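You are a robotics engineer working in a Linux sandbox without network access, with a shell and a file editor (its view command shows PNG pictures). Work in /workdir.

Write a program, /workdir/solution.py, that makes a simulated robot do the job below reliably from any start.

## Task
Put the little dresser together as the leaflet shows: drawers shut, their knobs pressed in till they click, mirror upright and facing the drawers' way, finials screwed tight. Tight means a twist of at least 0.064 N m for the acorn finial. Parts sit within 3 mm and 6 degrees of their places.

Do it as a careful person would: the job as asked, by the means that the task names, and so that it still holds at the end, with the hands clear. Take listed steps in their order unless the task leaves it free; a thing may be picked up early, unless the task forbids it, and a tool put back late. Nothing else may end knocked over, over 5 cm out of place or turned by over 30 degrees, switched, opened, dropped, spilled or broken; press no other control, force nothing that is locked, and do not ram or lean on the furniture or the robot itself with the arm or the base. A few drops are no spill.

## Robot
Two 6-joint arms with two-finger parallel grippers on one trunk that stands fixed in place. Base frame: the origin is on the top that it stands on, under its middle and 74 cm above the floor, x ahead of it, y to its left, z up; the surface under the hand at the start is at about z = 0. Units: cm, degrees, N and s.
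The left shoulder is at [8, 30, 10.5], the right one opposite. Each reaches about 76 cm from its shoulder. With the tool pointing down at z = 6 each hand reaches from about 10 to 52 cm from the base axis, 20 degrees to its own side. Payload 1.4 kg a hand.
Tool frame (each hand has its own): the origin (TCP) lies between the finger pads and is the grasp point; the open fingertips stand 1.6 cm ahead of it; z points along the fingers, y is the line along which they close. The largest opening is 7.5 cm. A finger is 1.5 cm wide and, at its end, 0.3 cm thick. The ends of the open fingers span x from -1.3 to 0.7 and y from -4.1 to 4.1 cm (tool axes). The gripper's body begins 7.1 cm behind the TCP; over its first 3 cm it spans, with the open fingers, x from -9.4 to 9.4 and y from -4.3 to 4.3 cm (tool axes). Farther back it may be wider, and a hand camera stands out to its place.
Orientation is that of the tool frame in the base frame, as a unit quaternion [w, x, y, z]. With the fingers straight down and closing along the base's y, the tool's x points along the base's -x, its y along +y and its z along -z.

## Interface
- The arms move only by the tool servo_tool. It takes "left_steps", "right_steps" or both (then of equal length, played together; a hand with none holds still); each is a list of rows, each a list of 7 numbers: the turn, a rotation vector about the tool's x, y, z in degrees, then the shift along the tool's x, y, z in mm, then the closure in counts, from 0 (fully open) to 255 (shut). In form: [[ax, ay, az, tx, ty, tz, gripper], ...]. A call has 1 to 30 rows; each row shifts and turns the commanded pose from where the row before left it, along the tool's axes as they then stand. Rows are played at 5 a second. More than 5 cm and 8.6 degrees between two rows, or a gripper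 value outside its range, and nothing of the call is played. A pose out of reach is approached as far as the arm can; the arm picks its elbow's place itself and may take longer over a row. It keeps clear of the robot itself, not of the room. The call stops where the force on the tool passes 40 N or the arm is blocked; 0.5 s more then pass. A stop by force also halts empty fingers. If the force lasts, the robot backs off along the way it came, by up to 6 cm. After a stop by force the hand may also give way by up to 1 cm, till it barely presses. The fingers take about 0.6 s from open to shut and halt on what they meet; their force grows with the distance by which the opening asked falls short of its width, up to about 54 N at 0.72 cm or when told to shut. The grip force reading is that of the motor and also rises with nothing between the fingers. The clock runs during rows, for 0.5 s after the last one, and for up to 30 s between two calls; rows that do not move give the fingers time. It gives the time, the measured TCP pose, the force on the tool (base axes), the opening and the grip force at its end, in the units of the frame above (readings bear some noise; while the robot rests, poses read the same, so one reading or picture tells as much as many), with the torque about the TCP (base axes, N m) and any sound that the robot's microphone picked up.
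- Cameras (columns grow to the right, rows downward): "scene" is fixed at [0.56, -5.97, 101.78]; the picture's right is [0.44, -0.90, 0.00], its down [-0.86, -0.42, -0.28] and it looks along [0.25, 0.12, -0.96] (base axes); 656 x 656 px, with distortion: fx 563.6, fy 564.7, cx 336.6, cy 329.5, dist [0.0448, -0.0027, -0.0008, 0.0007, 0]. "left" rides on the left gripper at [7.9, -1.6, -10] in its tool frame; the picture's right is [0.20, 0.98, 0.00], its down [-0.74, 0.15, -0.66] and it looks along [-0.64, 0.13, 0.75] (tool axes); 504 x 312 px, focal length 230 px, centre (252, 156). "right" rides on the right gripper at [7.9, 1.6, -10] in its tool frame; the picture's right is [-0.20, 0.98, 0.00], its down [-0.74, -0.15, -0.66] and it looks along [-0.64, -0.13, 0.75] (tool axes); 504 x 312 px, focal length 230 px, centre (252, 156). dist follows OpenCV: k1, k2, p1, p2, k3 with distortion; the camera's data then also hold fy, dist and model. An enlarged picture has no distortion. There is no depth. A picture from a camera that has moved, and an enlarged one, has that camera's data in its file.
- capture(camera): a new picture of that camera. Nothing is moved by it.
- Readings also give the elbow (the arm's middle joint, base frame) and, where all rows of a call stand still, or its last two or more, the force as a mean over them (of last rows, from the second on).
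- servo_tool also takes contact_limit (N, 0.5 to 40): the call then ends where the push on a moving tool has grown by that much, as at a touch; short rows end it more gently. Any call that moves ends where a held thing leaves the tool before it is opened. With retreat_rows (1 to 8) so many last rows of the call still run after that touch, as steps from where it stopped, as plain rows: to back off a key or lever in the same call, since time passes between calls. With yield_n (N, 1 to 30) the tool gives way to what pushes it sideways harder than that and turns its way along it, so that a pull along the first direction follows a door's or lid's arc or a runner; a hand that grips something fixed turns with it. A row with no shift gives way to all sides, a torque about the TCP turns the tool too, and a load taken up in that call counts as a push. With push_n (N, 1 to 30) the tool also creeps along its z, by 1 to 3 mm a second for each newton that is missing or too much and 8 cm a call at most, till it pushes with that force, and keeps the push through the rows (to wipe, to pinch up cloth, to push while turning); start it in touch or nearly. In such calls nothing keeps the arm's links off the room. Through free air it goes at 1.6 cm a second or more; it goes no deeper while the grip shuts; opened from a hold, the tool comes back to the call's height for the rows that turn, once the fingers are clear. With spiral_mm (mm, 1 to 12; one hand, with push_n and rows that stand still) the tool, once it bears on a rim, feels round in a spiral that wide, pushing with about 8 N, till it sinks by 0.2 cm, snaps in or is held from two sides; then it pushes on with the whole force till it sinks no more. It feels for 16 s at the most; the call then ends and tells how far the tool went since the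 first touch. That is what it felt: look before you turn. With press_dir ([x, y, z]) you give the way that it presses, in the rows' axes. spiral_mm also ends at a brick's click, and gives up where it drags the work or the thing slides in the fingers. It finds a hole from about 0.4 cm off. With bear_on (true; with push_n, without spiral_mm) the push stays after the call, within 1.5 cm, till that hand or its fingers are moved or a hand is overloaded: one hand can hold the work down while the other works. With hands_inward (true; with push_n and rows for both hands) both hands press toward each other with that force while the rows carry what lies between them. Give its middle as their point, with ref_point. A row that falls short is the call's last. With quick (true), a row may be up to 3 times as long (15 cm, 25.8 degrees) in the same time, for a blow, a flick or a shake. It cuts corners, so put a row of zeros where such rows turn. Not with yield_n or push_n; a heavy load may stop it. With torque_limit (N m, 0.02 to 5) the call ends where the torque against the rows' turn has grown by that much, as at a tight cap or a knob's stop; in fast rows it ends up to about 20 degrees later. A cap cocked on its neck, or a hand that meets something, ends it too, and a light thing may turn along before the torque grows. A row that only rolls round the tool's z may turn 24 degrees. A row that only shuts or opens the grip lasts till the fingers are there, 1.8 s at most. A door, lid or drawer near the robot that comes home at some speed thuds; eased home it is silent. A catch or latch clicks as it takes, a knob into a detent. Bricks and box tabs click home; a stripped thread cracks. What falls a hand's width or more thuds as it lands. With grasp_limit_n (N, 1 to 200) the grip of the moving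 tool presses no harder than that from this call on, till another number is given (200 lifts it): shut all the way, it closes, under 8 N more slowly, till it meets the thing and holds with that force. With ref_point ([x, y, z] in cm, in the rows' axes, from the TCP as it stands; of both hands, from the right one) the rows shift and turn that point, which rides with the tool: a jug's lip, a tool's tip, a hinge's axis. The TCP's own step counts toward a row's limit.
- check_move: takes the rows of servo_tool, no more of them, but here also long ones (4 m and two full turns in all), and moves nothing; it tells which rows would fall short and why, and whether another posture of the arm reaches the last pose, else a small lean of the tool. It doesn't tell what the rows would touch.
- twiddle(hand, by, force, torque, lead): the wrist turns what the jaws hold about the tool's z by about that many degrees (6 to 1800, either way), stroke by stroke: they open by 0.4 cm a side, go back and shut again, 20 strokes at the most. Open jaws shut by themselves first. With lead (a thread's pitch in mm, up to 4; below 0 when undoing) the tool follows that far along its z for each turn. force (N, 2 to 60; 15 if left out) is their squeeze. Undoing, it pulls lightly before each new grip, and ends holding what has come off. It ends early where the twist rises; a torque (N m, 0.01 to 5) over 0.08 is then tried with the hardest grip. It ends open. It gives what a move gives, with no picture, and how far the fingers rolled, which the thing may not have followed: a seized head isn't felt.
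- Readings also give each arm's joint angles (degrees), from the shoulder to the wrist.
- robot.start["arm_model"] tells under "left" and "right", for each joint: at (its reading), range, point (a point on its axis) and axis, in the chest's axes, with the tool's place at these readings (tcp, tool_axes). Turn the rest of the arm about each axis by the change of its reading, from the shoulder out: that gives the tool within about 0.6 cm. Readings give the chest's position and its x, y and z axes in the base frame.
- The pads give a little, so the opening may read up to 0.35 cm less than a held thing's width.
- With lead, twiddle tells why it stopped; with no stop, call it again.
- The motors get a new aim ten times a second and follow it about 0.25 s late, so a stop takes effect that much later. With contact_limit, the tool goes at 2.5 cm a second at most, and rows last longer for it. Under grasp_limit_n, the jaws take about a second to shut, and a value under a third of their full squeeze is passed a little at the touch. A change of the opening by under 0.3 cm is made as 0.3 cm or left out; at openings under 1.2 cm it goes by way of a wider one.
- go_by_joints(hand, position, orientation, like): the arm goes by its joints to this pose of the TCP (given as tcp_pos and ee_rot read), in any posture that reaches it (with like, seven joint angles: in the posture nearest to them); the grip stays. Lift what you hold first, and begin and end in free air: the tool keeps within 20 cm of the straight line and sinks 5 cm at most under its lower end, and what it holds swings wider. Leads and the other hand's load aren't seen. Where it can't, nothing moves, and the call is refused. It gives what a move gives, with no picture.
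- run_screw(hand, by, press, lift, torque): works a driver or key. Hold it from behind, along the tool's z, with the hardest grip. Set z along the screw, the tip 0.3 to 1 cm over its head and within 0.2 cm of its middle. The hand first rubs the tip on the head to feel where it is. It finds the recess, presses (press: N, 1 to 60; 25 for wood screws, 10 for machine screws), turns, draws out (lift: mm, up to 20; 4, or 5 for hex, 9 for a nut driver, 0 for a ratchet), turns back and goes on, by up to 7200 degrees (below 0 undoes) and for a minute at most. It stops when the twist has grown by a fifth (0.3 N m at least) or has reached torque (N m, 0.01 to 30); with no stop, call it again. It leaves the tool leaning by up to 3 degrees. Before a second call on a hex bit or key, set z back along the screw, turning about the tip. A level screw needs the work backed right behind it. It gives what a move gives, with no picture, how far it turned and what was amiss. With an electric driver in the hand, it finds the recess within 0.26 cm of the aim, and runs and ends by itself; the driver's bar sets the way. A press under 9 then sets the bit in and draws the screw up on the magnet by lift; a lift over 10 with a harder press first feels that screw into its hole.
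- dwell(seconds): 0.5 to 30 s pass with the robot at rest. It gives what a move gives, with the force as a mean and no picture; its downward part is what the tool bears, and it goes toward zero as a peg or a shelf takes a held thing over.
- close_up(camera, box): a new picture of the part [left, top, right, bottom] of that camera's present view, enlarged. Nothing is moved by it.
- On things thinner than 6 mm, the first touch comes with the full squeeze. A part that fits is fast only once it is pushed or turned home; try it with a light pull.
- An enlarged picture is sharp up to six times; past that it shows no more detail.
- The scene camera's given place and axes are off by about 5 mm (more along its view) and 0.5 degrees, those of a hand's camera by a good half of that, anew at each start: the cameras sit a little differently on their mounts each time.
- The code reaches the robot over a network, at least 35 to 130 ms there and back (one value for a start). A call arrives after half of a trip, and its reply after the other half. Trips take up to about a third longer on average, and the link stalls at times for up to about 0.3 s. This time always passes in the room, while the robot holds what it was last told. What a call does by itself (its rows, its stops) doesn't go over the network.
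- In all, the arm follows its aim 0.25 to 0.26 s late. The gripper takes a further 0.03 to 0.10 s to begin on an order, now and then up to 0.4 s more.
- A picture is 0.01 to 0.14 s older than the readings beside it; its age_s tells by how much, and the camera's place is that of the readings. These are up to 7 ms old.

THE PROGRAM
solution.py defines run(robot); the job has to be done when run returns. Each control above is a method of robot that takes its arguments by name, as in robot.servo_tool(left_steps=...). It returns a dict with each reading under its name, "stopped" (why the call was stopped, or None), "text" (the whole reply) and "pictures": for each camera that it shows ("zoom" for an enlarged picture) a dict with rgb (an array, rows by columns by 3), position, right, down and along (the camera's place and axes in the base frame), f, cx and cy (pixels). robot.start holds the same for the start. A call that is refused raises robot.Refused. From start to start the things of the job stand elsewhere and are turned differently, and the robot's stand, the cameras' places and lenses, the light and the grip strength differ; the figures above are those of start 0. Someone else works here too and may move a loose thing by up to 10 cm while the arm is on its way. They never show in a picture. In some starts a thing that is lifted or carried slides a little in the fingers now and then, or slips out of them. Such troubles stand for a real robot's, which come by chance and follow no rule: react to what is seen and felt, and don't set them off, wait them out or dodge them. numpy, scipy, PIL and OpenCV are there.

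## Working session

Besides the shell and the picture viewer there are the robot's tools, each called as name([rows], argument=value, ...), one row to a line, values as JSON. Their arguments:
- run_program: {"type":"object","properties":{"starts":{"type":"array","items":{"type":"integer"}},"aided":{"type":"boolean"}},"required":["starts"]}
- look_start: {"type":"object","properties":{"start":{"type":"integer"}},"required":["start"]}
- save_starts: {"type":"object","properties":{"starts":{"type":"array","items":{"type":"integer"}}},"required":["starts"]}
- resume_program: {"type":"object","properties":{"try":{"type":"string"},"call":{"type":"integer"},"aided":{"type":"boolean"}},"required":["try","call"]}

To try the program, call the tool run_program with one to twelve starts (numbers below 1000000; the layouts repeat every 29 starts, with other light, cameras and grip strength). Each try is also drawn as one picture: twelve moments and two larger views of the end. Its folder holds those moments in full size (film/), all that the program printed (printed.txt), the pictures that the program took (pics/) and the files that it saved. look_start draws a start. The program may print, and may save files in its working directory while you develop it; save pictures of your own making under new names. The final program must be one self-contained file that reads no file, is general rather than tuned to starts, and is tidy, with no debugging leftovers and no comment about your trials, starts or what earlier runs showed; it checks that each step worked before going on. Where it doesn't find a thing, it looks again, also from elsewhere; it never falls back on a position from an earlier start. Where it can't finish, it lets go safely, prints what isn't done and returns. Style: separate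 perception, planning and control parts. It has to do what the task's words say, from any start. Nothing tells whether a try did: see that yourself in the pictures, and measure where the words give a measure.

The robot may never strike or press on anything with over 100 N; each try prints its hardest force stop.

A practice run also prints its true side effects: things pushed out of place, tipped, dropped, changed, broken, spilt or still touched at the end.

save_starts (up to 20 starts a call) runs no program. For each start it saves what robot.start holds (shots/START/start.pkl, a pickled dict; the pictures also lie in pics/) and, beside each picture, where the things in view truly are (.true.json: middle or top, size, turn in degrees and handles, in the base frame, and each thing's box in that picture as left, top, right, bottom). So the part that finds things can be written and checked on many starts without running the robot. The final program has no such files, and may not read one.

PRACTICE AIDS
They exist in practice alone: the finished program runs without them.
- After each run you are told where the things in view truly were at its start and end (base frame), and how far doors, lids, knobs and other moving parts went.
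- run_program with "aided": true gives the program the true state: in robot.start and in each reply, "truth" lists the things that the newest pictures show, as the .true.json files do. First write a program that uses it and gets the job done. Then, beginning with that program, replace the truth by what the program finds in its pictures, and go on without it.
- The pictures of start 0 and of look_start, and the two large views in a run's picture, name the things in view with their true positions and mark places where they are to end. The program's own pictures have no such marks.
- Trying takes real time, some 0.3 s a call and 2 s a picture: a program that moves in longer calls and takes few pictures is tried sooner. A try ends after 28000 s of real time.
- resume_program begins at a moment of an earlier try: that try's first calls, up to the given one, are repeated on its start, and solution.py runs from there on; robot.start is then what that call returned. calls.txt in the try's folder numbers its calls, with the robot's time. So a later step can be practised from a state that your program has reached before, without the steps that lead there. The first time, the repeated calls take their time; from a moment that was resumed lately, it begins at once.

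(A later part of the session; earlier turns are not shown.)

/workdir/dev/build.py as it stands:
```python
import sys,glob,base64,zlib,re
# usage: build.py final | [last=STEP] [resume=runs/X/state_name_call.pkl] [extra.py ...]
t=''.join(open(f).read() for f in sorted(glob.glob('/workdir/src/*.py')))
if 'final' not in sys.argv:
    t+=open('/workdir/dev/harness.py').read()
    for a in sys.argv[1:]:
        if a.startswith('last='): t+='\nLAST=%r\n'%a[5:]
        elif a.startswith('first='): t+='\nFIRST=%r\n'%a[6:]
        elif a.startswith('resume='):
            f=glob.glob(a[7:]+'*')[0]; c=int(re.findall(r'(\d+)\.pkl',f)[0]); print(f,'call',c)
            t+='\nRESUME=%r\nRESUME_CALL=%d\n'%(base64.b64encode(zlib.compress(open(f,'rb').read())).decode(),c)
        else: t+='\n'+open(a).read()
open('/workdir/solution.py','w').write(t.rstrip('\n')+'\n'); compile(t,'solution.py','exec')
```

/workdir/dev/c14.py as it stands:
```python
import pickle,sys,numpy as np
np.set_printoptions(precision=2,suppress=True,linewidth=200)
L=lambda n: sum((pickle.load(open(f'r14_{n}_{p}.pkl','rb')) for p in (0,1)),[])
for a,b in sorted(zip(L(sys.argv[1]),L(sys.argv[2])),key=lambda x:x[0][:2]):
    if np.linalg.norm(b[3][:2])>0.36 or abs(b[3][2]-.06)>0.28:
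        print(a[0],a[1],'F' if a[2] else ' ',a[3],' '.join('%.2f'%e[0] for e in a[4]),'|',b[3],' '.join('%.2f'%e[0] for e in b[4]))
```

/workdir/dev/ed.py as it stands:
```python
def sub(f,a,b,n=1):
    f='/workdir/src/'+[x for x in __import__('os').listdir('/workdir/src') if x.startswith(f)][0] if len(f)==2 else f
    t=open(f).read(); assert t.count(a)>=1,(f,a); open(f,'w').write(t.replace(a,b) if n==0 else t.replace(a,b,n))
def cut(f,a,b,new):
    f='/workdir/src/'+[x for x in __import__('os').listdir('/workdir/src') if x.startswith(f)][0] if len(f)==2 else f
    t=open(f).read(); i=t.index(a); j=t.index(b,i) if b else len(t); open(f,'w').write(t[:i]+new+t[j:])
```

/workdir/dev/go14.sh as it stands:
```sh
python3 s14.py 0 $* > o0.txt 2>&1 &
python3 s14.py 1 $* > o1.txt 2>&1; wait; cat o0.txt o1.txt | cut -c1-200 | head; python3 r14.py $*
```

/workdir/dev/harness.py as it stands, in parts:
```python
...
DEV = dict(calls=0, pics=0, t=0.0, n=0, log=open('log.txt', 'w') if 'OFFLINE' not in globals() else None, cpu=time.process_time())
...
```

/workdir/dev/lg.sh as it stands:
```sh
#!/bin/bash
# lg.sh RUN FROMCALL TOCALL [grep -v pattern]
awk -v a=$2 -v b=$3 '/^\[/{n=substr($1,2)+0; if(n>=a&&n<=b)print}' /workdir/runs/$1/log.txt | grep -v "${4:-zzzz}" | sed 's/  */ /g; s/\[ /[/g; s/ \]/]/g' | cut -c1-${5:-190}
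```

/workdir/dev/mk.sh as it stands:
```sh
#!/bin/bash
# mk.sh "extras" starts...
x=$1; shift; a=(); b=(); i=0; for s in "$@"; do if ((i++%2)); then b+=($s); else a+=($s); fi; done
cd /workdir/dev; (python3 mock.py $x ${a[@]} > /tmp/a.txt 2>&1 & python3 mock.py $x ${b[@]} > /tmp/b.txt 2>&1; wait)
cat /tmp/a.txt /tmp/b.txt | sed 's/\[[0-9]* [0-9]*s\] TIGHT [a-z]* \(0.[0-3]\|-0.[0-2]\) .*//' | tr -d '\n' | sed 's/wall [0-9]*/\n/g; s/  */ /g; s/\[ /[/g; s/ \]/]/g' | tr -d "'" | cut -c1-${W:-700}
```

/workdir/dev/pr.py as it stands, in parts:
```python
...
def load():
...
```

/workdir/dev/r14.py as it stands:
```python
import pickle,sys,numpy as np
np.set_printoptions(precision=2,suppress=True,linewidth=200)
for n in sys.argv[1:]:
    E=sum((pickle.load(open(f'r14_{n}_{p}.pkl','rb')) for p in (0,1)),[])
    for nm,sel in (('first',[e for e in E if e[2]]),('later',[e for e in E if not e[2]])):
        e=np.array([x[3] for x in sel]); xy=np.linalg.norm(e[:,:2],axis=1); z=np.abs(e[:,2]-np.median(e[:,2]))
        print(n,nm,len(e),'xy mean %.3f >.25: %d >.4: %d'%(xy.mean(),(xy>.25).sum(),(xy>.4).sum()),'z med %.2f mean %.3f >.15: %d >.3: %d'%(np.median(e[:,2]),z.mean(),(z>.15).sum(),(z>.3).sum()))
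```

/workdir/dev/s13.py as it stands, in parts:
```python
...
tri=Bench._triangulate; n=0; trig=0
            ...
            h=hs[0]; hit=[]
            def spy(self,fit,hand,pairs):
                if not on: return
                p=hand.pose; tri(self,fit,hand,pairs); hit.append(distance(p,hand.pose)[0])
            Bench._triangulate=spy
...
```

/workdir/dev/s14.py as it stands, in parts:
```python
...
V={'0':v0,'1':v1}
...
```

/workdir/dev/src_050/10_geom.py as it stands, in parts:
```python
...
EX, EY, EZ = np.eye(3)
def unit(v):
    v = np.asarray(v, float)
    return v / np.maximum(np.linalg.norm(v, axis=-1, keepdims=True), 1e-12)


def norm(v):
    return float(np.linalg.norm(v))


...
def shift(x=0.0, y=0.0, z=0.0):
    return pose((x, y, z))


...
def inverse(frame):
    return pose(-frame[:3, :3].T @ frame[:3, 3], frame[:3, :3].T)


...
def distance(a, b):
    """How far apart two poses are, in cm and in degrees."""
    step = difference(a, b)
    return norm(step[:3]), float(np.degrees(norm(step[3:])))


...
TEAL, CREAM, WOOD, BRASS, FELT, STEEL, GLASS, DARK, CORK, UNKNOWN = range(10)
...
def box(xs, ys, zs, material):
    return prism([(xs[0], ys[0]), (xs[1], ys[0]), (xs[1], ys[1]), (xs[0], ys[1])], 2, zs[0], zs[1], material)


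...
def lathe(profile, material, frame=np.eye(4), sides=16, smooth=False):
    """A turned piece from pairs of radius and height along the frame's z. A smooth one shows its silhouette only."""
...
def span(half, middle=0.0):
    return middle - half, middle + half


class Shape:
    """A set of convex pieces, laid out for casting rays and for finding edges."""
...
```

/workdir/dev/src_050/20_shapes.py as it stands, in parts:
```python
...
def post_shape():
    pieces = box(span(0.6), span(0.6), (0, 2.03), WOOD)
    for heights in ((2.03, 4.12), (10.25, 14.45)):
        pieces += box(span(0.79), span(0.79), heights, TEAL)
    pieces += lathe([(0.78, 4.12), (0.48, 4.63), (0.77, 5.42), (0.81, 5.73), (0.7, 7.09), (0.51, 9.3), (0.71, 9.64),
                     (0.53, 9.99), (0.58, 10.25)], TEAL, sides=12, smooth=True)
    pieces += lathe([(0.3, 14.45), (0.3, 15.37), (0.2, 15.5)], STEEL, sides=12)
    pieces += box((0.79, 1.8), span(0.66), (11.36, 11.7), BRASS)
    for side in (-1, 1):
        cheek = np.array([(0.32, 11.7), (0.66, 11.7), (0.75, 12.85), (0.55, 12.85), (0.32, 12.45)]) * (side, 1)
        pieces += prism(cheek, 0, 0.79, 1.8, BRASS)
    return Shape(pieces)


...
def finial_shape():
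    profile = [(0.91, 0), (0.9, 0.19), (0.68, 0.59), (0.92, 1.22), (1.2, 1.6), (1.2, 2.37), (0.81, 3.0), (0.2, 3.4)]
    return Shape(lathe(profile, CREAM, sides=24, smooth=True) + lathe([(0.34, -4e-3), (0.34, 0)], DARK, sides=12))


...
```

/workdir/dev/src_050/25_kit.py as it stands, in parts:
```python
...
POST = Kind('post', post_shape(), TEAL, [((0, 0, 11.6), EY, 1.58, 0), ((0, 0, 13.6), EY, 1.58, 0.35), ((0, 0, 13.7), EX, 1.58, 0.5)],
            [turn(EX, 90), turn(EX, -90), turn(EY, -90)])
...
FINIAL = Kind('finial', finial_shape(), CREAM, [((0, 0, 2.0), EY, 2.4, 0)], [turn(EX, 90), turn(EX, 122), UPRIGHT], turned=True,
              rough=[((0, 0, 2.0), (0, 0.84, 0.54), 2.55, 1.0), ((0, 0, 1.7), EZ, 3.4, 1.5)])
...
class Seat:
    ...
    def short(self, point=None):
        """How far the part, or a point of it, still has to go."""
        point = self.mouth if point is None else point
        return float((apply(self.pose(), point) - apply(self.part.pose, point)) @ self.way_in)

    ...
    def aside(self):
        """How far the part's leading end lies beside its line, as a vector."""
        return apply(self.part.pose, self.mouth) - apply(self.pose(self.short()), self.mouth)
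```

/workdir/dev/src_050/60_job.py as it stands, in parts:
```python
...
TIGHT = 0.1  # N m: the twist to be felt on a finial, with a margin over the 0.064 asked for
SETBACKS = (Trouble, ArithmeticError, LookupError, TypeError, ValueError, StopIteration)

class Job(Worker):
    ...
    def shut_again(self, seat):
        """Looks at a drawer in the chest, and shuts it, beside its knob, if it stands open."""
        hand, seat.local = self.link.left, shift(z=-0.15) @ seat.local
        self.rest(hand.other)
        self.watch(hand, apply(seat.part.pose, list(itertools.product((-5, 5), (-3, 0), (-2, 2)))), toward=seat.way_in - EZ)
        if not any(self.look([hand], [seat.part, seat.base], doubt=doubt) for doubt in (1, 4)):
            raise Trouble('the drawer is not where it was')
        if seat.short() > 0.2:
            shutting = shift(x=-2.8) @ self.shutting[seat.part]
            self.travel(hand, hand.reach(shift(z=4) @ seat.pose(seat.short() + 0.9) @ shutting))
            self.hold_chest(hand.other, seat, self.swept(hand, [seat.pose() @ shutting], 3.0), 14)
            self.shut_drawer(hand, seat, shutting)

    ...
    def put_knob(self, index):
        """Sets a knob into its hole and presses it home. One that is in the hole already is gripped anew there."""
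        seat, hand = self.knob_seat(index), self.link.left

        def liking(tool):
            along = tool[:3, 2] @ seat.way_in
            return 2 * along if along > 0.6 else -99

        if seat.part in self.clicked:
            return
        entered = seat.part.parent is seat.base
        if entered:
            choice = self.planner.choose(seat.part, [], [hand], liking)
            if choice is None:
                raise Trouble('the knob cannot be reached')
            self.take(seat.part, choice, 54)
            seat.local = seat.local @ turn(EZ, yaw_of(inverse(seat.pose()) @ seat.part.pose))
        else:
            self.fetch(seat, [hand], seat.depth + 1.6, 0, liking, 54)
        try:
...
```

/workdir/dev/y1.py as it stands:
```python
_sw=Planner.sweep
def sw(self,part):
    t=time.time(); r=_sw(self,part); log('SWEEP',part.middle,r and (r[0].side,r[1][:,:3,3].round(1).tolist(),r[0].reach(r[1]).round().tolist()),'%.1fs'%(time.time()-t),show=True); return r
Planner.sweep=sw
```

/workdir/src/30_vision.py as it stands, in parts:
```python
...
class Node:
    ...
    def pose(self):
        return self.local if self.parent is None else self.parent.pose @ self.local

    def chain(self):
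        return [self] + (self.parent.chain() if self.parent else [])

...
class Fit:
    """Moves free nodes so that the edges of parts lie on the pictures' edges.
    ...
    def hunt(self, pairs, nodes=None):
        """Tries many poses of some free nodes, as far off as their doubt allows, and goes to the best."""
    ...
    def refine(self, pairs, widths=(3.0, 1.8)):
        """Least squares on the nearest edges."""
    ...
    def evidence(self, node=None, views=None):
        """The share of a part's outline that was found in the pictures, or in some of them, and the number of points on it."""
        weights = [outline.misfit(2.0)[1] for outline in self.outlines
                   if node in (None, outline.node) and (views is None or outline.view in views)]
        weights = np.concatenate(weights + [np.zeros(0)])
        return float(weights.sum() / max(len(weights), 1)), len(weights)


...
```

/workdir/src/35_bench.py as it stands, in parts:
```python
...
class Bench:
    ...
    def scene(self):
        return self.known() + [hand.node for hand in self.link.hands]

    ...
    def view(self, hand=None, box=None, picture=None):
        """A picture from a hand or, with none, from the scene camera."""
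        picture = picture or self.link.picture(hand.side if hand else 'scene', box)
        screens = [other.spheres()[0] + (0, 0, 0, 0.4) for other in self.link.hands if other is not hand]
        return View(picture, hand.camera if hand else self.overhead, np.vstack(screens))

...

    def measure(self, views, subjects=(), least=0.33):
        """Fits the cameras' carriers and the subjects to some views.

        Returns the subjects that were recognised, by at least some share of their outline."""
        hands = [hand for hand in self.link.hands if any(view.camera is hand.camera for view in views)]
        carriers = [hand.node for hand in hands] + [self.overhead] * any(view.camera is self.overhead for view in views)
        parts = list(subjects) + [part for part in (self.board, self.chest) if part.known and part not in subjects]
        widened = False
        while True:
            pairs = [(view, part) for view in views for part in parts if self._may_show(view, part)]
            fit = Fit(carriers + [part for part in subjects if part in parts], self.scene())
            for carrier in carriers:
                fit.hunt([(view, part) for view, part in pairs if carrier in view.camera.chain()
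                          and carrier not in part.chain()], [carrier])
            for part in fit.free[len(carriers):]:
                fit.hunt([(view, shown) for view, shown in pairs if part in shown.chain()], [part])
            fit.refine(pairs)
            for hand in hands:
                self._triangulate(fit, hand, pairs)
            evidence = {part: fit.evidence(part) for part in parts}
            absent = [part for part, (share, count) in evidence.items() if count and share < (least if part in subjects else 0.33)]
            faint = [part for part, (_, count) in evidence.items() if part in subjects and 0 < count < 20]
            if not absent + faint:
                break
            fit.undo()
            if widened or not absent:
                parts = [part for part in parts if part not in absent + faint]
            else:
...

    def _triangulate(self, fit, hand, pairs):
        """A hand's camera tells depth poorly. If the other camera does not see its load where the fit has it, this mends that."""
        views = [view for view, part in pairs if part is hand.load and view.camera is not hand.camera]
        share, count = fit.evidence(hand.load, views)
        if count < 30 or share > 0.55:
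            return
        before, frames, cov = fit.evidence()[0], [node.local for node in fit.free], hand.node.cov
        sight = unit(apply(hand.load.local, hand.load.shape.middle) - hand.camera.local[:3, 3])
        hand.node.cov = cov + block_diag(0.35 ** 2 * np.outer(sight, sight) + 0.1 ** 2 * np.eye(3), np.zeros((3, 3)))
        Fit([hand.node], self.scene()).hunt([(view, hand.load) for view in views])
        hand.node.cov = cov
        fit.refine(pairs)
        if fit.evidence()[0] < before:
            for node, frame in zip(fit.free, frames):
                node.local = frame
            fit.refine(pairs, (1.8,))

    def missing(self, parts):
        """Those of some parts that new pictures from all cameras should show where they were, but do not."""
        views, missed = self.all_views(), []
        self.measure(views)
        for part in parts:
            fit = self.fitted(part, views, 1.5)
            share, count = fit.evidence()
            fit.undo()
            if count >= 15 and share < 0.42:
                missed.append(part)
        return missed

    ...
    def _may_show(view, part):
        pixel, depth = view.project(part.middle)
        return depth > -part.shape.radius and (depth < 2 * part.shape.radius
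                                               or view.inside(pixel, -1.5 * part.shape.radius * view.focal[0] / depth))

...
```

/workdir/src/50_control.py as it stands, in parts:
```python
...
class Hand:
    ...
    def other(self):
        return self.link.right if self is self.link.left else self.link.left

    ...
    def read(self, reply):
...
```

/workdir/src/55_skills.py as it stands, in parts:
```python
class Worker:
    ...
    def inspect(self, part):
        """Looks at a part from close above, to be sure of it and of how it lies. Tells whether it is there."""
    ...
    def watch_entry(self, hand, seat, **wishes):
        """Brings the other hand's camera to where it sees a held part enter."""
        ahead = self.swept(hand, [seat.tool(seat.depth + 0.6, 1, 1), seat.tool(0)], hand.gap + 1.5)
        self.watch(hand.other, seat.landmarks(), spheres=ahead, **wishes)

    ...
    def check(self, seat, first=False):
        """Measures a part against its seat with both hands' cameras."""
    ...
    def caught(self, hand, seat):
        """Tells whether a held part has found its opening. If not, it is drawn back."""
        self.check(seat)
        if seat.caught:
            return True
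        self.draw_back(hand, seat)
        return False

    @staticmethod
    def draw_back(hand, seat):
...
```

```bash
cd /workdir/dev; cat > v14.py <<'E'
def seek(b,hand,pairs,sight,sig=0.35):
    cov=hand.node.cov
    if sight is None: extra=sig**2*np.eye(3)
    else:
        s=hand.pose[:3,:3].T@unit(sight); extra=sig**2*np.outer(s,s)+0.1**2*np.eye(3)
    hand.node.cov=cov+block_diag(extra,np.zeros((3,3)))
    Fit([hand.node],b.scene()).hunt(pairs); hand.node.cov=cov
def make(leave,sig=0.4,two=False):
    def v(job,views,subj):
        b=job.bench; hands=job.link.hands; carriers=[h.node for h in hands]
        parts=list(subj)+[p for p in (b.board,b.chest) if p not in subj]
        out={'m':[b.mirror],'mc':[b.mirror,b.chest,b.board]+[p for p in b.posts if p is not subj[1]],'':[]}[leave]
        pairs=[(v,p) for v in views for p in parts if b._may_show(v,p) and p not in out]
        fit=Fit(carriers+[p for p in subj if p is not b.mirror or not leave],b.scene())
        for c in carriers: fit.hunt([(v,p) for v,p in pairs if c in v.camera.chain() and c not in p.chain()],[c])
        for p in fit.free[2:]: fit.hunt([(v,s) for v,s in pairs if p in s.chain()],[p])
        fit.refine(pairs); b.last_fit=fit
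        part,base=subj[:2]; H=[h for h in hands if h.load is part][0]; W=H.other
        sel=lambda h,p: [(v,p) for v in views if v.camera is h.camera]
        def shares():
            return np.array([(lambda s,c: s if c>=30 else np.nan)(*fit.evidence(p,[v for v,_ in sel(h,p)])) for h,p in ((W,base),(W,part),(H,base),(H,part))])
        for k in range(3):
            before,frames=shares(),[n.local for n in fit.free]
            if not before[k]<(0.45,0.55,0.5)[k]: continue
            if k==0: seek(b,W,sel(W,base),None,sig)
            if k<2: seek(b,H,sel(W,part),part.middle-H.camera.pose[:3,3],sig)
            else: seek(b,H,sel(H,base),part.middle-W.camera.pose[:3,3],sig)
            if two: fit.refine([(v,p) for v,p in pairs if p in (part,base)],(3.0,))
            fit.refine(pairs)
            if not np.nanmean(shares()-before)>0:
                for n,f in zip(fit.free,frames): n.local=f
                fit.refine(pairs,(1.8,))
    return v
V['g']=make('',two=True); V['h']=make('m'); V['i']=make('mc')
E
bash go14.sh g h i
```

```text
g 155 210s
h 155 126s
i 155 89s
g 155 191s
h 155 119s
i 155 95s
g first 41 xy mean 0.116 >.25: 2 >.4: 2 z med 0.06 mean 0.108 >.15: 3 >.3: 2
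g later 269 xy mean 0.118 >.25: 23 >.4: 12 z med 0.06 mean 0.053 >.15: 21 >.3: 6
h first 41 xy mean 0.107 >.25: 4 >.4: 1 z med 0.07 mean 0.137 >.15: 6 >.3: 4
h later 269 xy mean 0.131 >.25: 28 >.4: 18 z med 0.06 mean 0.063 >.15: 31 >.3: 6
i first 41 xy mean 0.152 >.25: 5 >.4: 4 z med 0.08 mean 0.147 >.15: 8 >.3: 5
i later 269 xy mean 0.127 >.25: 25 >.4: 15 z med 0.05 mean 0.058 >.15: 22 >.3: 7
```

```bash
cd /workdir/dev; python3 c14.py 0 g
```

```text
/048_start0 670 F [-0.8   0.33  2.12] 0.70 0.00 0.68 0.00 | [-0.22  1.25  2.83] 0.68 0.28 0.70 0.40
/048_start7 858   [-0.26  0.28  0.15] 0.75 0.24 0.72 0.66 | [-0.25  0.27  0.15] 0.75 0.26 0.73 0.66
/050_start9 927   [-0.36 -0.22 -0.08] 0.85 0.87 0.58 0.22 | [-0.37 -0.23 -0.08] 0.85 0.86 0.60 0.22
048_start12 836   [-0.39  0.4  -0.61] 0.81 0.32 0.19 0.66 | [-0.42  0.41 -0.37] 0.82 0.27 0.36 0.66
048_start12 841   [-0.46  0.37 -0.61] 0.80 0.24 0.17 0.66 | [-0.12 -0.13 -0.28] 0.78 0.34 0.19 0.67
048_start12 845   [-0.38  0.39 -0.55] 0.82 0.27 0.26 0.70 | [-0.07 -0.1  -0.59] 0.83 0.39 0.30 0.71
048_start17 859 F [-0.01 -0.08  0.04] 0.79 0.70 0.72 0.33 | [-0.08 -0.12  0.44] 0.81 0.45 0.72 0.32
048_start17 871   [-0.14 -0.11  0.03] 0.73 0.70 0.46 0.16 | [-0.39 -0.13 -0.09] 0.72 0.75 0.14 0.34
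048_start17 893   [-0.51 -0.15 -0.17] 0.72 0.75 0.54 0.22 | [-0.39 -0.11 -0.1 ] 0.73 0.76 0.64 0.06
048_start17 900   [-0.48 -0.19 -0.19] 0.77 0.70 0.13 0.24 | [-0.58 -0.26 -0.25] 0.75 0.74 0.45 0.23
048_start19 638   [-0.09  0.03  0.51] 0.80 0.39 0.72 0.56 | [-0.09  0.03  0.51] 0.80 0.39 0.71 0.56
050_start27 687 F [-0.43 -0.51  0.27] 0.83 0.29 0.69 0.64 | [-0.42 -0.49  0.26] 0.82 0.29 0.69 0.63
050_start27 692   [-0.39 -0.47  0.23] 0.85 0.31 0.73 0.60 | [-0.4  -0.51  0.25] 0.84 0.30 0.75 0.61
050_start27 696   [-0.16 -0.27  0.17] 0.85 0.33 0.71 0.56 | [-0.38 -0.58  0.28] 0.87 0.30 0.73 0.62
050_start27 709   [-0.43 -0.63  0.24] 0.86 0.29 0.71 0.68 | [-0.43 -0.63  0.24] 0.86 0.29 0.72 0.67
050_start27 715   [-0.45 -0.71  0.22] 0.84 0.28 0.77 0.65 | [-0.45 -0.71  0.23] 0.85 0.29 0.76 0.66
050_start27 722   [-0.56 -0.73  0.29] 0.81 0.30 0.76 0.62 | [-0.55 -0.72  0.29] 0.81 0.27 0.77 0.62
050_start27 725   [-0.56 -0.71  0.3 ] 0.80 0.27 0.79 0.63 | [-0.55 -0.71  0.3 ] 0.80 0.28 0.80 0.63
050_start27 729   [-0.58 -0.69  0.28] 0.82 0.30 0.80 0.63 | [-0.59 -0.7   0.28] 0.82 0.30 0.79 0.63
050_start27 936   [-0.04  0.05  0.59] 0.77 0.43 0.82 0.43 | [-0.04  0.12  0.53] 0.76 0.48 0.82 0.41
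```

```bash
cd /workdir; grep -n "def vantage" -B32 -A52 src/45_planner.py
```

```text
175-        for places in self.places(part, zones) if any(here.values()) else []:
176-            choices = []
177-            for place in places:
178-                first = best_of(choice for hand, takings in here.items() for choice in self.paired(
179-                    hand, takings, self.endings(hand, part, list(takings), [shift(z=3) @ place, place], True)))
180-                second = first and best_of(choice for hand, endings in there.items() for choice in self.paired(
181-                    hand, self.takings(hand, part, list({ending[0]: 0 for ending in endings}), place), endings, liking))
182-                if second or first and not hands:
183-                    first.score += second.score if second else 0
184-                    choices.append(first)
185-            if choices:
186-                return best_of(choices)
187-        return None
188-
189-    def sweep(self, part):
190-        """A hand, and two poses of its shut fingers that push a lying finial to where it is easier to take; or None."""
191-        turns = np.array([tool_at((0, 0, 0), heading, tilt) @ turn(EZ, roll) @ pose(-FINGERTIP)
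192-                          for heading in range(0, 360, 20) for tilt in range(0, 41, 10) for roll in range(0, 360, 30)])
193-        best = (0, None)
194-        for hand, way in itertools.product(self.hands, [turn(EZ, yaw)[:3, 0] for yaw in range(0, 360, 30)]):
195-            track = np.c_[part.middle + np.outer(np.arange(1, 6), way), np.full(5, 0.9)]
196-            places = [part.middle + along * way - 0.45 * EZ for along in (-2.8, -0.8, 1.2, 3.2)]
197-            tools = np.array([pose(place) @ turns for place in places + [places[0] + 2 * EZ, places[2] + 2 * EZ]])
198-            tools, room = tools[:, hand.slack(tools).min(0) > 4], self.room(hand, 0.0, without=[part], alone=True)
199-            if tools.size and box_gaps(track[None], room.obstacles)[0] > 0 and bead_gaps(track, hand.spheres()[0][:2]) > 0:
200-                gaps = np.array([room.clearance(joints) for joints in hand.kinematics.solve(tools)])
201-                scores = (gaps.min(0) > 0.15) * (1 + gaps[4:].min(0))
202-                if scores.max() > 0:
203-                    grips = sum(len(self.takings(taker, part, part.kind.grips, pose(5 * way) @ part.pose)) for taker in self.hands)
204-                    best = max(best, (scores.max() + np.log1p(grips), (hand, tools[[0, 3], scores.argmax()])), key=lambda entry: entry[0])
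205-        return best[1]
206-
207:    def vantage(self, hand, points, spheres=np.zeros((2, 0, 4)), **wishes):
208-        """A posture, clear of some spheres, from which a hand's camera sees some points; or None."""
209-        target, kinematics = np.mean(points, 0), hand.kinematics
210-        bearing = np.degrees(np.arctan2(*(target - kinematics.points[0])[1::-1]))
211-        turns = np.array([turn(EZ, bearing + heading) @ turn(EX, lean) @ tool_at((0, 0, 0), 0, tilt)
212-                          for heading in range(-120, 121, 15) for lean in (-30, 0, 30) for tilt in range(-30, 61, 15)])
213-        spots = apply(hand.camera.local, [far * unit((right, down, 1)) for far in (18, 22, 27, 34)
214-                                          for right in (-0.5, 0, 0.5) for down in (-0.38, -0.15)])
215-        tools = np.repeat(turns, len(spots), 0)
216-        tools[:, :3, 3] = target - np.einsum('nab,mb->nma', turns[:, :3, :3], spots).reshape(-1, 3)
217-        joints = np.vstack([hand.posture, kinematics.solve(tools)])
218-        moves = np.abs(joints - hand.posture).max(1)
219-        scores = np.where(joints[:, 2] > -45, 0.15 * (moves < 0.1) - moves / 300, np.nan)
220-        room = self.room(hand)
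221-        room.reserve(*spheres)
222-        return self._best_view(hand, room, joints, scores, points, spheres[0], **wishes)
223-
224-    def brace(self, hand, seat, spheres, force, blind=2.0, across=None):
225-        """A posture in which a hand's shut fingers bear on the chest's top and its camera sees a seat.
226-
227-        For a seat in the front, the fingers stand behind it, so that a push there cannot turn the chest."""
228-        chest, frontal = self.bench.chest, abs(seat.way_in[2]) < 0.5
229-        line = apply(inverse(chest.pose), seat.entry)[0] * frontal
230-        spots = [(line + aside, y, CHEST_TOP) for aside in (0, -2.5, 2.5, -5, 5, -8, 8, -10, 10) for y in (-3.5, -1.5, 0.3, 3.4, 4.5)
231-                 if abs(line + aside) < (10.5 if y < -1 or y > 4 else 6) and (frontal or y < -1)]
232-        turns = [turn(EZ, heading) @ turn(EX, lean) @ tool_at((0, 0, 0), 0, tilt) for heading in range(0, 360, 15)
233-                 for lean in range(-30, 31, 10) for tilt in range(-30, 31, 10)]
234-        tools = np.array([chest.pose @ pose(spot) @ turned @ pose(-FINGERTIP) for spot in spots for turned in turns])
235-        joints = hand.kinematics.solve(tools)
236-        scores = -0.3 * frontal * np.repeat(np.abs(np.array(spots)[:, 0] - line), len(turns)) - 4 * (1 + tools[:, 2, 2])
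237-        scores -= 1.4 * self.failed(hand, tools)
238-        scores[hand.slack(tools) < 9] = np.nan
239-        room = self.room(hand, 0.0, touchable=[chest])
240-        room.force, toward = -force * EZ, seat.way_in if frontal else None
241-        room.reserve(*spheres)
242-        found = (self._best_view(hand, room, joints, scores, seat.landmarks(), spheres[0], across, toward, blind, margin)
243-                 for margin in (1.6, 1.0, 0.5))
244-        return next((posture for posture in found if posture is not None), None)
245-
246-    def _best_view(self, hand, room, joints, scores, points, spheres, across=None, toward=None, blind=9.0, margin=1.6):
247-        """Of some postures with their scores, the free one with the best view of some points, past some spheres.
248-
249-        The view is better near, at right angles to the directions across and along toward. Blind is the cost of none at all."""
250-        points, kinematics = np.asarray(points), hand.kinematics
251-        usable = (kinematics.slack(joints) > 3) & (joints[:, 1] > -35) & np.isfinite(scores)
252-        usable[usable] = room.roughly(joints[usable]) > margin + 0.2
253-        joints, scores = joints[usable], scores[usable]
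254-        tools = kinematics.forward(joints)
255-        cameras = tools @ hand.camera.local
256-        rays = points.mean(0) - cameras[:, :3, 3]
257-        far, rays = np.linalg.norm(rays, axis=1), unit(rays)
258-        right, down, ahead = np.einsum('nab,nma->bnm', cameras[:, :3, :3], points - cameras[:, None, :3, 3])
259-        outside = (np.abs(right) > 0.8 * ahead) | (np.abs(down + 0.2 * ahead) > 0.36 * ahead)
```

```bash
cd /workdir; sed -n 259,285p src/45_planner.py; dev/lg.sh 050_start26 196 216 'glide|near|TRUE' 200
```

```text
        outside = (np.abs(right) > 0.8 * ahead) | (np.abs(down + 0.2 * ahead) > 0.36 * ahead)
        scores = scores - far / 14 - blind * outside.mean(1) - 2 * (np.abs(joints[:, 0]) > 100)
        scores -= 0 if across is None else 1.5 * np.sum((rays @ unit(np.atleast_2d(across)).T) ** 2, 1)
        scores += 0 if toward is None else 1.5 * rays @ unit(toward)
        order, best = np.argsort(-scores)[:1500], (-np.inf, None)
        screens, fingers = np.vstack([*hand.other.spheres(), spheres]), finger_beads(room.gap)
        for batch in np.array_split(order, len(order) // 80 + 1):
            if len(batch) and scores[batch[0]] > best[0]:
                for index in batch[room.clearance(joints[batch]) > margin][::2]:
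                    if scores[index] > best[0]:
                        hiding = np.vstack([screens, moved_beads(tools[index, None], fingers)[0]])
                        best = max(best, (scores[index] + 2.5 * (self._seen(cameras[index, :3, 3], points, hiding) - 1), index))
        return None if best[1] is None else joints[best[1]]

    def _seen(self, eye, points, screens):
        """The share of the points that nothing hides from an eye."""
        far, rays = np.linalg.norm(points - eye, axis=1), unit(points - eye)
        standing = [part for part in self.bench.known() if part not in [hand.load for hand in self.hands]]
        return np.mean(np.minimum(cast(standing, eye, rays)[0] + 0.5, screened(screens, eye, rays)) > far)

    def work_zones(self, route):
        """The room that the chest sweeps along a route, and that the hands need round it at the end."""
        frames = [self.bench.chest.pose] + route
        return [(frame, np.array([((-12.3, -6.6, -1), (12.3, 6.6, 9))])) for frame in frames[::2]] + [
            (frames[-1], np.array([((-14.5, -17.5, -1), (14.5, 8.5, 9))]))]

    def chest_route(self):
[196 309s] glide left want [0.16 -0.03 0.23 -0.04 0.13 -0.07] left [-0.15 -0.03 -0.37 0.08 -0.19 -0.05] err [-0.08 -0.23 0.17]
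[197 309s] measure 1 knob ev 0.89/251 mv 0.09/0.3 drawer ev 0.79/153 mv 0.08/0.2 chest ev 0.78/92 mv 0.06/0.1 hands 0.10/0.1 0.00/0.0 cpu 0.2
[197 309s] check knob in -0.23 tip -0.23 aside [-0.18 0. -0.28] turn [-0.3 -0.4 0.5]
[198 310s] glide left want [0.01 -0.4 -0.27 0.17 -0.58 -0.25] left [0.01 -0.43 -0.07 -0.33 -0.63 -0.15] err [-0.08 -0.25 0.25]
[199 311s] glide left want [0.01 -0.43 -0.07 -0.33 -0.63 -0.15] left [0.01 -0.32 -0.06 0.25 -0.3 -0.06] err [-0.08 0.01 0.18]
[200 312s] glide left want [0.01 -0.32 -0.06 0.25 -0.3 -0.06] left [0.01 -0.32 0.05 -0.17 0.21 -0.06] err [0.08 -0.04 0.22]
[201 312s] measure 1 knob ev 0.88/254 mv 0.08/0.3 drawer ev 0.80/154 mv 0.16/0.2 chest ev 0.76/81 mv 0.10/0.2 hands 0.07/0.1 0.00/0.0 cpu 0.2
[201 312s] check knob in -0.66 tip -0.66 aside [-0.04 0. -0.27] turn [0.2 0.6 0.3]
[202 314s] glide left want [0.19 -0.16 -0.11 -0.29 0.51 -0.12] left [0.09 -0.16 -0.12 0.22 0.11 0.08] err [0.08 0.05 0.16]
[203 315s] glide left want [0.09 -0.16 -0.12 0.22 0.11 0.08] left [0.09 -0.16 -0.12 0.13 0.11 0.08] err [0.09 0.01 0.16]
[204 316s] glide left want [0.09 -0.16 -0.12 0.13 0.11 0.08] left [0.09 -0.16 -0.01 -0.08 0.11 0.08] err [0.1 -0.01 0.12]
[205 316s] measure 1 knob ev 0.90/253 mv 0.05/0.2 drawer ev 0.83/147 mv 0.06/0.0 chest ev 0.78/89 mv 0.04/0.0 hands 0.05/0.1 0.00/0.0 cpu 0.2
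[205 316s] check knob in -0.47 tip -0.47 aside [0.04 0. -0.1] turn [0.1 0.1 0.2]
[206 318s] glide left want [0.95 0.01 -0.14 -0.68 -0.22 -1.06] left [0.46 0.11 0.49 -0.54 -0.11 -0.16] err [0.23 0.2 -0.29]
[207 322s] press left [2. 0. -0.] (0.1, 14) moved [0.03 0.15 -0.25] turned [0. 0.2 -0.2]
[208 325s] press left [2. 0. -0.] (0.25, 14) moved [-0.02 0.03 0.02] turned [-0. 0.2 -0.1]
[209 329s] press left [2. 0. -0.] (0.45, 14) moved [0.04 0.01 0.12] turned [-0.3 0.3 -0.]
[210 329s] measure 1 knob ev 0.91/247 mv 0.16/0.5 drawer ev 0.84/146 mv 0.47/0.4 chest ev 0.73/94 mv 0.20/0.2 hands 0.15/0.3 0.00/0.0 cpu 0.2
[210 329s] check knob in 0.52 tip 0.52 aside [0.01 0. -0.03] turn [-0.4 0.3 -0.1]
[212 332s] measure 1 knob ev 0.91/243 mv 0.05/0.2 drawer ev 0.88/156 mv 0.08/0.2 chest ev 0.73/94 mv 0.08/0.1 hands 0.04/0.1 0.00/0.0 cpu 0.2
[212 332s] check knob in 0.53 tip 0.53 aside [-0.18 0. -0.04] turn [0. 0.3 0.2]
[214 334s] measure 1 knob ev 0.91/242 mv 0.07/0.1 drawer ev 0.85/149 mv 0.03/0.1 chest ev 0.71/92 mv 0.03/0.1 hands 0.06/0.1 0.00/0.0 cpu 0.2
[214 334s] check knob in 0.53 tip 0.53 aside [-0.18 0. -0.04] turn [0.2 0.3 0.3]
[216 337s] measure 1 knob ev 0.91/241 mv 0.06/0.2 drawer ev 0.88/147 mv 0.01/0.1 chest ev 0.72/93 mv 0.01/0.1 hands 0.05/0.1 0.00/0.0 cpu 0.2
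[216 337s] check knob in 0.54 tip 0.54 aside [-0.18 0. -0.04] turn [0.4 0.3 0.3]
```

```bash
cd /workdir/dev; cat > e59.py <<'E'
from ed import *
cut('35','    def _triangulate(','    def missing(','''    def _triangulate(self, fit, pairs, holder, base):
        """Mends a fit where one hand's camera does not see a held part, or the base that it goes into, as the fit has it.

        A camera tells depth poorly, so the holding hand is sought along the line of sight of the one that agrees."""
        part, watcher = holder.load, holder.other
        sights = [[(view, shown) for view, shown in pairs if view.camera is hand.camera and shown is subject]
                  for hand, subject in ((watcher, base), (watcher, part), (holder, base), (holder, part))]

        def shares():
            found = [fit.evidence(sight[0][1], [view for view, _ in sight]) if sight else (0, 0) for sight in sights]
            return np.array([share if count >= 30 else np.nan for share, count in found])

        remedies = ((0.45, [(watcher, sights[0], None), (holder, sights[1], holder.camera)]),
                    (0.55, [(holder, sights[1], holder.camera)]),
                    (0.5, [(holder, sights[2], watcher.camera)]))
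        for index, (least, hunts) in enumerate(remedies):
            before, frames = shares(), [node.local for node in fit.free]
            if before[index] < least:
                for hunt in hunts:
                    self._seek(*hunt)
                fit.refine(sum(sights, []), (3.0,))
                fit.refine(pairs)
                if np.nansum(shares() - before) <= 0:
                    for node, frame in zip(fit.free, frames):
                        node.local = frame
                    fit.refine(pairs, (1.8,))

    def _seek(self, hand, pairs, eye):
        """Hunts for a hand farther afield: along the line from an eye to its load or, with no eye, to all sides."""
        cov = hand.node.cov
        ways = unit(hand.load.middle - eye.pose[:3, 3])[None] @ hand.pose[:3, :3] if eye else np.eye(3)
        hand.node.cov = cov + block_diag(0.4 ** 2 * ways.T @ ways + 0.1 ** 2 * np.eye(3), np.zeros((3, 3)))
        Fit([hand.node], self.scene()).hunt(pairs)
        hand.node.cov = cov

''')
sub('35','''    def measure(self, views, subjects=(), least=0.33):
        """Fits the cameras' carriers and the subjects to some views.
''','''    def measure(self, views, subjects=(), least=0.33):
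        """Fits the cameras' carriers and the subjects to some views. If the first subject is held, the second is its base.
''')
sub('35','''                self._triangulate(fit, hand, pairs)
''','''                if len(hands) > 1 and len(subjects) > 1 and hand.load is subjects[0]:
                    self._triangulate(fit, pairs, hand, subjects[1])
''')
sub('55','''        """Tells whether a held part has found its opening. If not, it is drawn back."""
        self.check(seat)
''','''        """Tells whether a held part has found its opening. If not, it is drawn back.

        A finial that does not sit just as it should on its stud is first looked at from another side as well."""
        self.check(seat)
        if seat.part.kind is FINIAL and not (seat.caught and seat.short() > 0.55 and norm(seat.aside()) < 0.25):
            self.watch_entry(hand, seat, across=[seat.entry - hand.other.camera.pose[:3, 3], EZ])
            self.check(seat, first=True)
''')
sub('60','''        if seat.part in self.clicked:
            return
        entered = seat.part.parent is seat.base
''','''        if seat.part in self.clicked:
            return
        entered, seat.base.play = seat.part.parent is seat.base, SHUT_PLAY
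''')
sub('60','''        hand, seat.local = self.link.left, shift(z=-0.15) @ seat.local
''','''        hand, seat.local, seat.part.play = self.link.left, shift(z=-0.15) @ seat.local, seat.play
''')
sub('60','''SETBACKS =''','''SHUT_PLAY = (0.06, 0.14, 0.08), (0.5, 0.3, 0.6)  # cm and degrees that a shut drawer may be off
SETBACKS =''')
E
python3 e59.py; echo > v14.py; cp r14_0_0.pkl r14_o_0.pkl; cp r14_0_1.pkl r14_o_1.pkl; bash go14.sh 0
cat > v14.py <<'E'
def retouch(df,dp):
    src=inspect.getsource(finial_shape).replace('Shape(lathe(profile,','Shape(lathe([(r+%r,z) for r,z in profile],'%df)
    src+=inspect.getsource(post_shape).replace('box(span(0.79), span(0.79)','box(span(%r), span(%r)'%(0.79+dp,0.79+dp))
    exec(src,lib.__dict__); FINIAL.shape=lib.finial_shape(); POST.shape=lib.post_shape()
def mk(df,dp):
    def v(job,views,subj):
        if DEV.get('rt')!=(df,dp): retouch(df,dp) if not DEV.get('rt') else None; DEV['rt']=(df,dp)
        for p in job.bench.finials+job.bench.posts: p.shape=p.kind.shape
        job.bench.measure(views,subj)
    return v
V['s']=mk(0.01,-0.006)
E
bash go14.sh s
```

```text
0 155 270s
0 155 250s
0 first 41 xy mean 0.131 >.25: 4 >.4: 3 z med 0.07 mean 0.095 >.15: 4 >.3: 2
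0 later 269 xy mean 0.125 >.25: 26 >.4: 13 z med 0.06 mean 0.060 >.15: 23 >.3: 4
s 155 280s
s 155 260s
s first 41 xy mean 0.139 >.25: 4 >.4: 4 z med 0.07 mean 0.066 >.15: 3 >.3: 2
s later 269 xy mean 0.115 >.25: 23 >.4: 11 z med 0.05 mean 0.052 >.15: 17 >.3: 4
```

```bash
cd /workdir/dev; grep -n "_seek\|SHUT_PLAY" ../src/*.py | cut -c1-120; cat > e60.py <<'E'
from ed import *
sub('20','[(0.91, 0), (0.9, 0.19), (0.68, 0.59), (0.92, 1.22), (1.2, 1.6), (1.2, 2.37), (0.81, 3.0), (0.2, 3.4)]','[(0.92, 0), (0.91, 0.19), (0.69, 0.59), (0.93, 1.22), (1.21, 1.6), (1.21, 2.37), (0.82, 3.0), (0.21, 3.4)]')
sub('20','box(span(0.79), span(0.79), heights, TEAL)','box(span(0.784), span(0.784), heights, TEAL)')
E
python3 e60.py; echo > v14.py
python3 - <<'E'
t=open('s13.py').read()
t=t.replace("def spy(self,fit,hand,pairs):","def spy(self,fit,pairs,hand,base):").replace("p=hand.pose; tri(self,fit,hand,pairs); hit.append(distance(p,hand.pose)[0])","p=inverse(base.pose)@hand.pose; tri(self,fit,pairs,hand,base); hit.append(distance(p,inverse(base.pose)@hand.pose)[0])").replace("(c*7)%3","c%2")
open('s13.py','w').write(t)
E
(timeout 560 python3 s13.py 0 > o0.txt 2>&1 &) ; timeout 560 python3 s13.py 1 > o1.txt 2>&1; sleep 10; cat o0.txt o1.txt | cut -c1-200 | head -40
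```

```text
../src/35_bench.py:227:                    self._seek(*hunt)
../src/35_bench.py:235:    def _seek(self, hand, pairs, eye):
../src/60_job.py:8:SHUT_PLAY = (0.06, 0.14, 0.08), (0.5, 0.3, 0.6)  # cm and degrees that a shut drawer may be off
../src/60_job.py:147:        entered, seat.base.play = seat.part.parent is seat.base, SHUT_PLAY
start17 248 knob with [ 5.29 -8.73  4.12] in -0.52 ev 0.73/0.84 without [ 5.23 -8.51  4.03] in -0.29 ev 0.29/0.72 true [ 5.3 -8.7  4.1]
start17 254 knob with [ 5.26 -7.5   4.1 ] in 0.73 ev 0.81/0.89 without [ 5.17 -7.22  3.99] in 1.01 ev 0.41/0.85 true [ 5.3 -7.5  4.1]
start28 490 mirror with [-0.09  0.51 21.17] in -0.40 ev 0.63/0.66 without [-0.08  0.53 21.66] in -0.89 ev 0.43/0.58 true [-0.01  0.4  21.1 ]
101 3
start21 550 mirror with [ 0.63  1.94 20.08] in 0.69 ev 0.65/0.64 without [ 0.53  1.79 20.1 ] in 0.67 ev 0.54/0.61 true [ 0.56  2.11 20.1 ]
start23 200 knob with [ 5.24 -8.86  4.07] in -0.64 ev 0.73/0.78 without [ 5.2  -8.68  4.  ] in -0.45 ev 0.32/0.66 true [ 5.35 -8.81  4.  ]
start23 288 knob with [-5.28 -7.76  4.19] in 0.50 ev 0.79/0.82 without [-5.33 -7.57  4.13] in 0.69 ev 0.46/0.76 true [-5.16 -7.79  4.2 ]
start23 298 knob with [-5.33 -7.33  4.16] in 0.86 ev 0.74/0.71 without [-5.33 -7.2   4.11] in 1.06 ev 0.46/0.81 true [-5.27 -7.39  4.1 ]
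_start9 562 mirror with [-0.19  2.28 21.75] in -0.98 ev 0.67/0.72 without [-0.2   2.26 22.1 ] in -1.33 ev 0.46/0.67 true [-0.08  2.1  21.7 ]
_start9 566 mirror with [-0.2   2.25 21.84] in -1.07 ev 0.67/0.71 without [-0.2   2.27 22.1 ] in -1.33 ev 0.47/0.67 true [-0.08  2.1  21.7 ]
161 6
```

```bash
cd /workdir/dev; W=300 ./mk.sh "y1.py" 0 3 7 12 2>&1 | tail -12; cp -r ../src src_051; cd ..; python3 dev/build.py; wc solution.py
```

```text
S0 [71 157s] MOVE knob left [[-32.0, 0.0], [1.0, -12.0]][112 256s] MOVE knob left [[-32.0, -8.0], [0.0, -13.0]][409 1026s] end pics 166 cpu 19 
S7 [107 240s] MOVE knob left [[-32.0, -8.0], [-32.0, 1.0]][255 622s] MOVE finial left [[24.0, -17.0], [-1.0, -14.0]][420 1043s] end pics 169 cpu 25 
S3 [99 236s] MOVE knob left [[-31.0, -8.0], [-31.0, 1.0]][303 758s] MOVE finial right [[39.0, -15.0], [0.0, -11.0]][407 1028s] end pics 166 cpu 25 
S12 [28 63s] TIGHT right -0.5 [travel, brace, hold_chest, put_drawer, attempt][105 235s] MOVE knob left [[-32.0, -8.0], [-32.0, 1.0]][242 578s] MOVE finial right [[26.0, -6.0], [-1.0, -11.0]][326 786s] MOVE finial right [[30.0, -15.0], [0.0, -12.0]][432 1075s] end pics 172 cpu 34 
  3338  20914 180800 solution.py
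```

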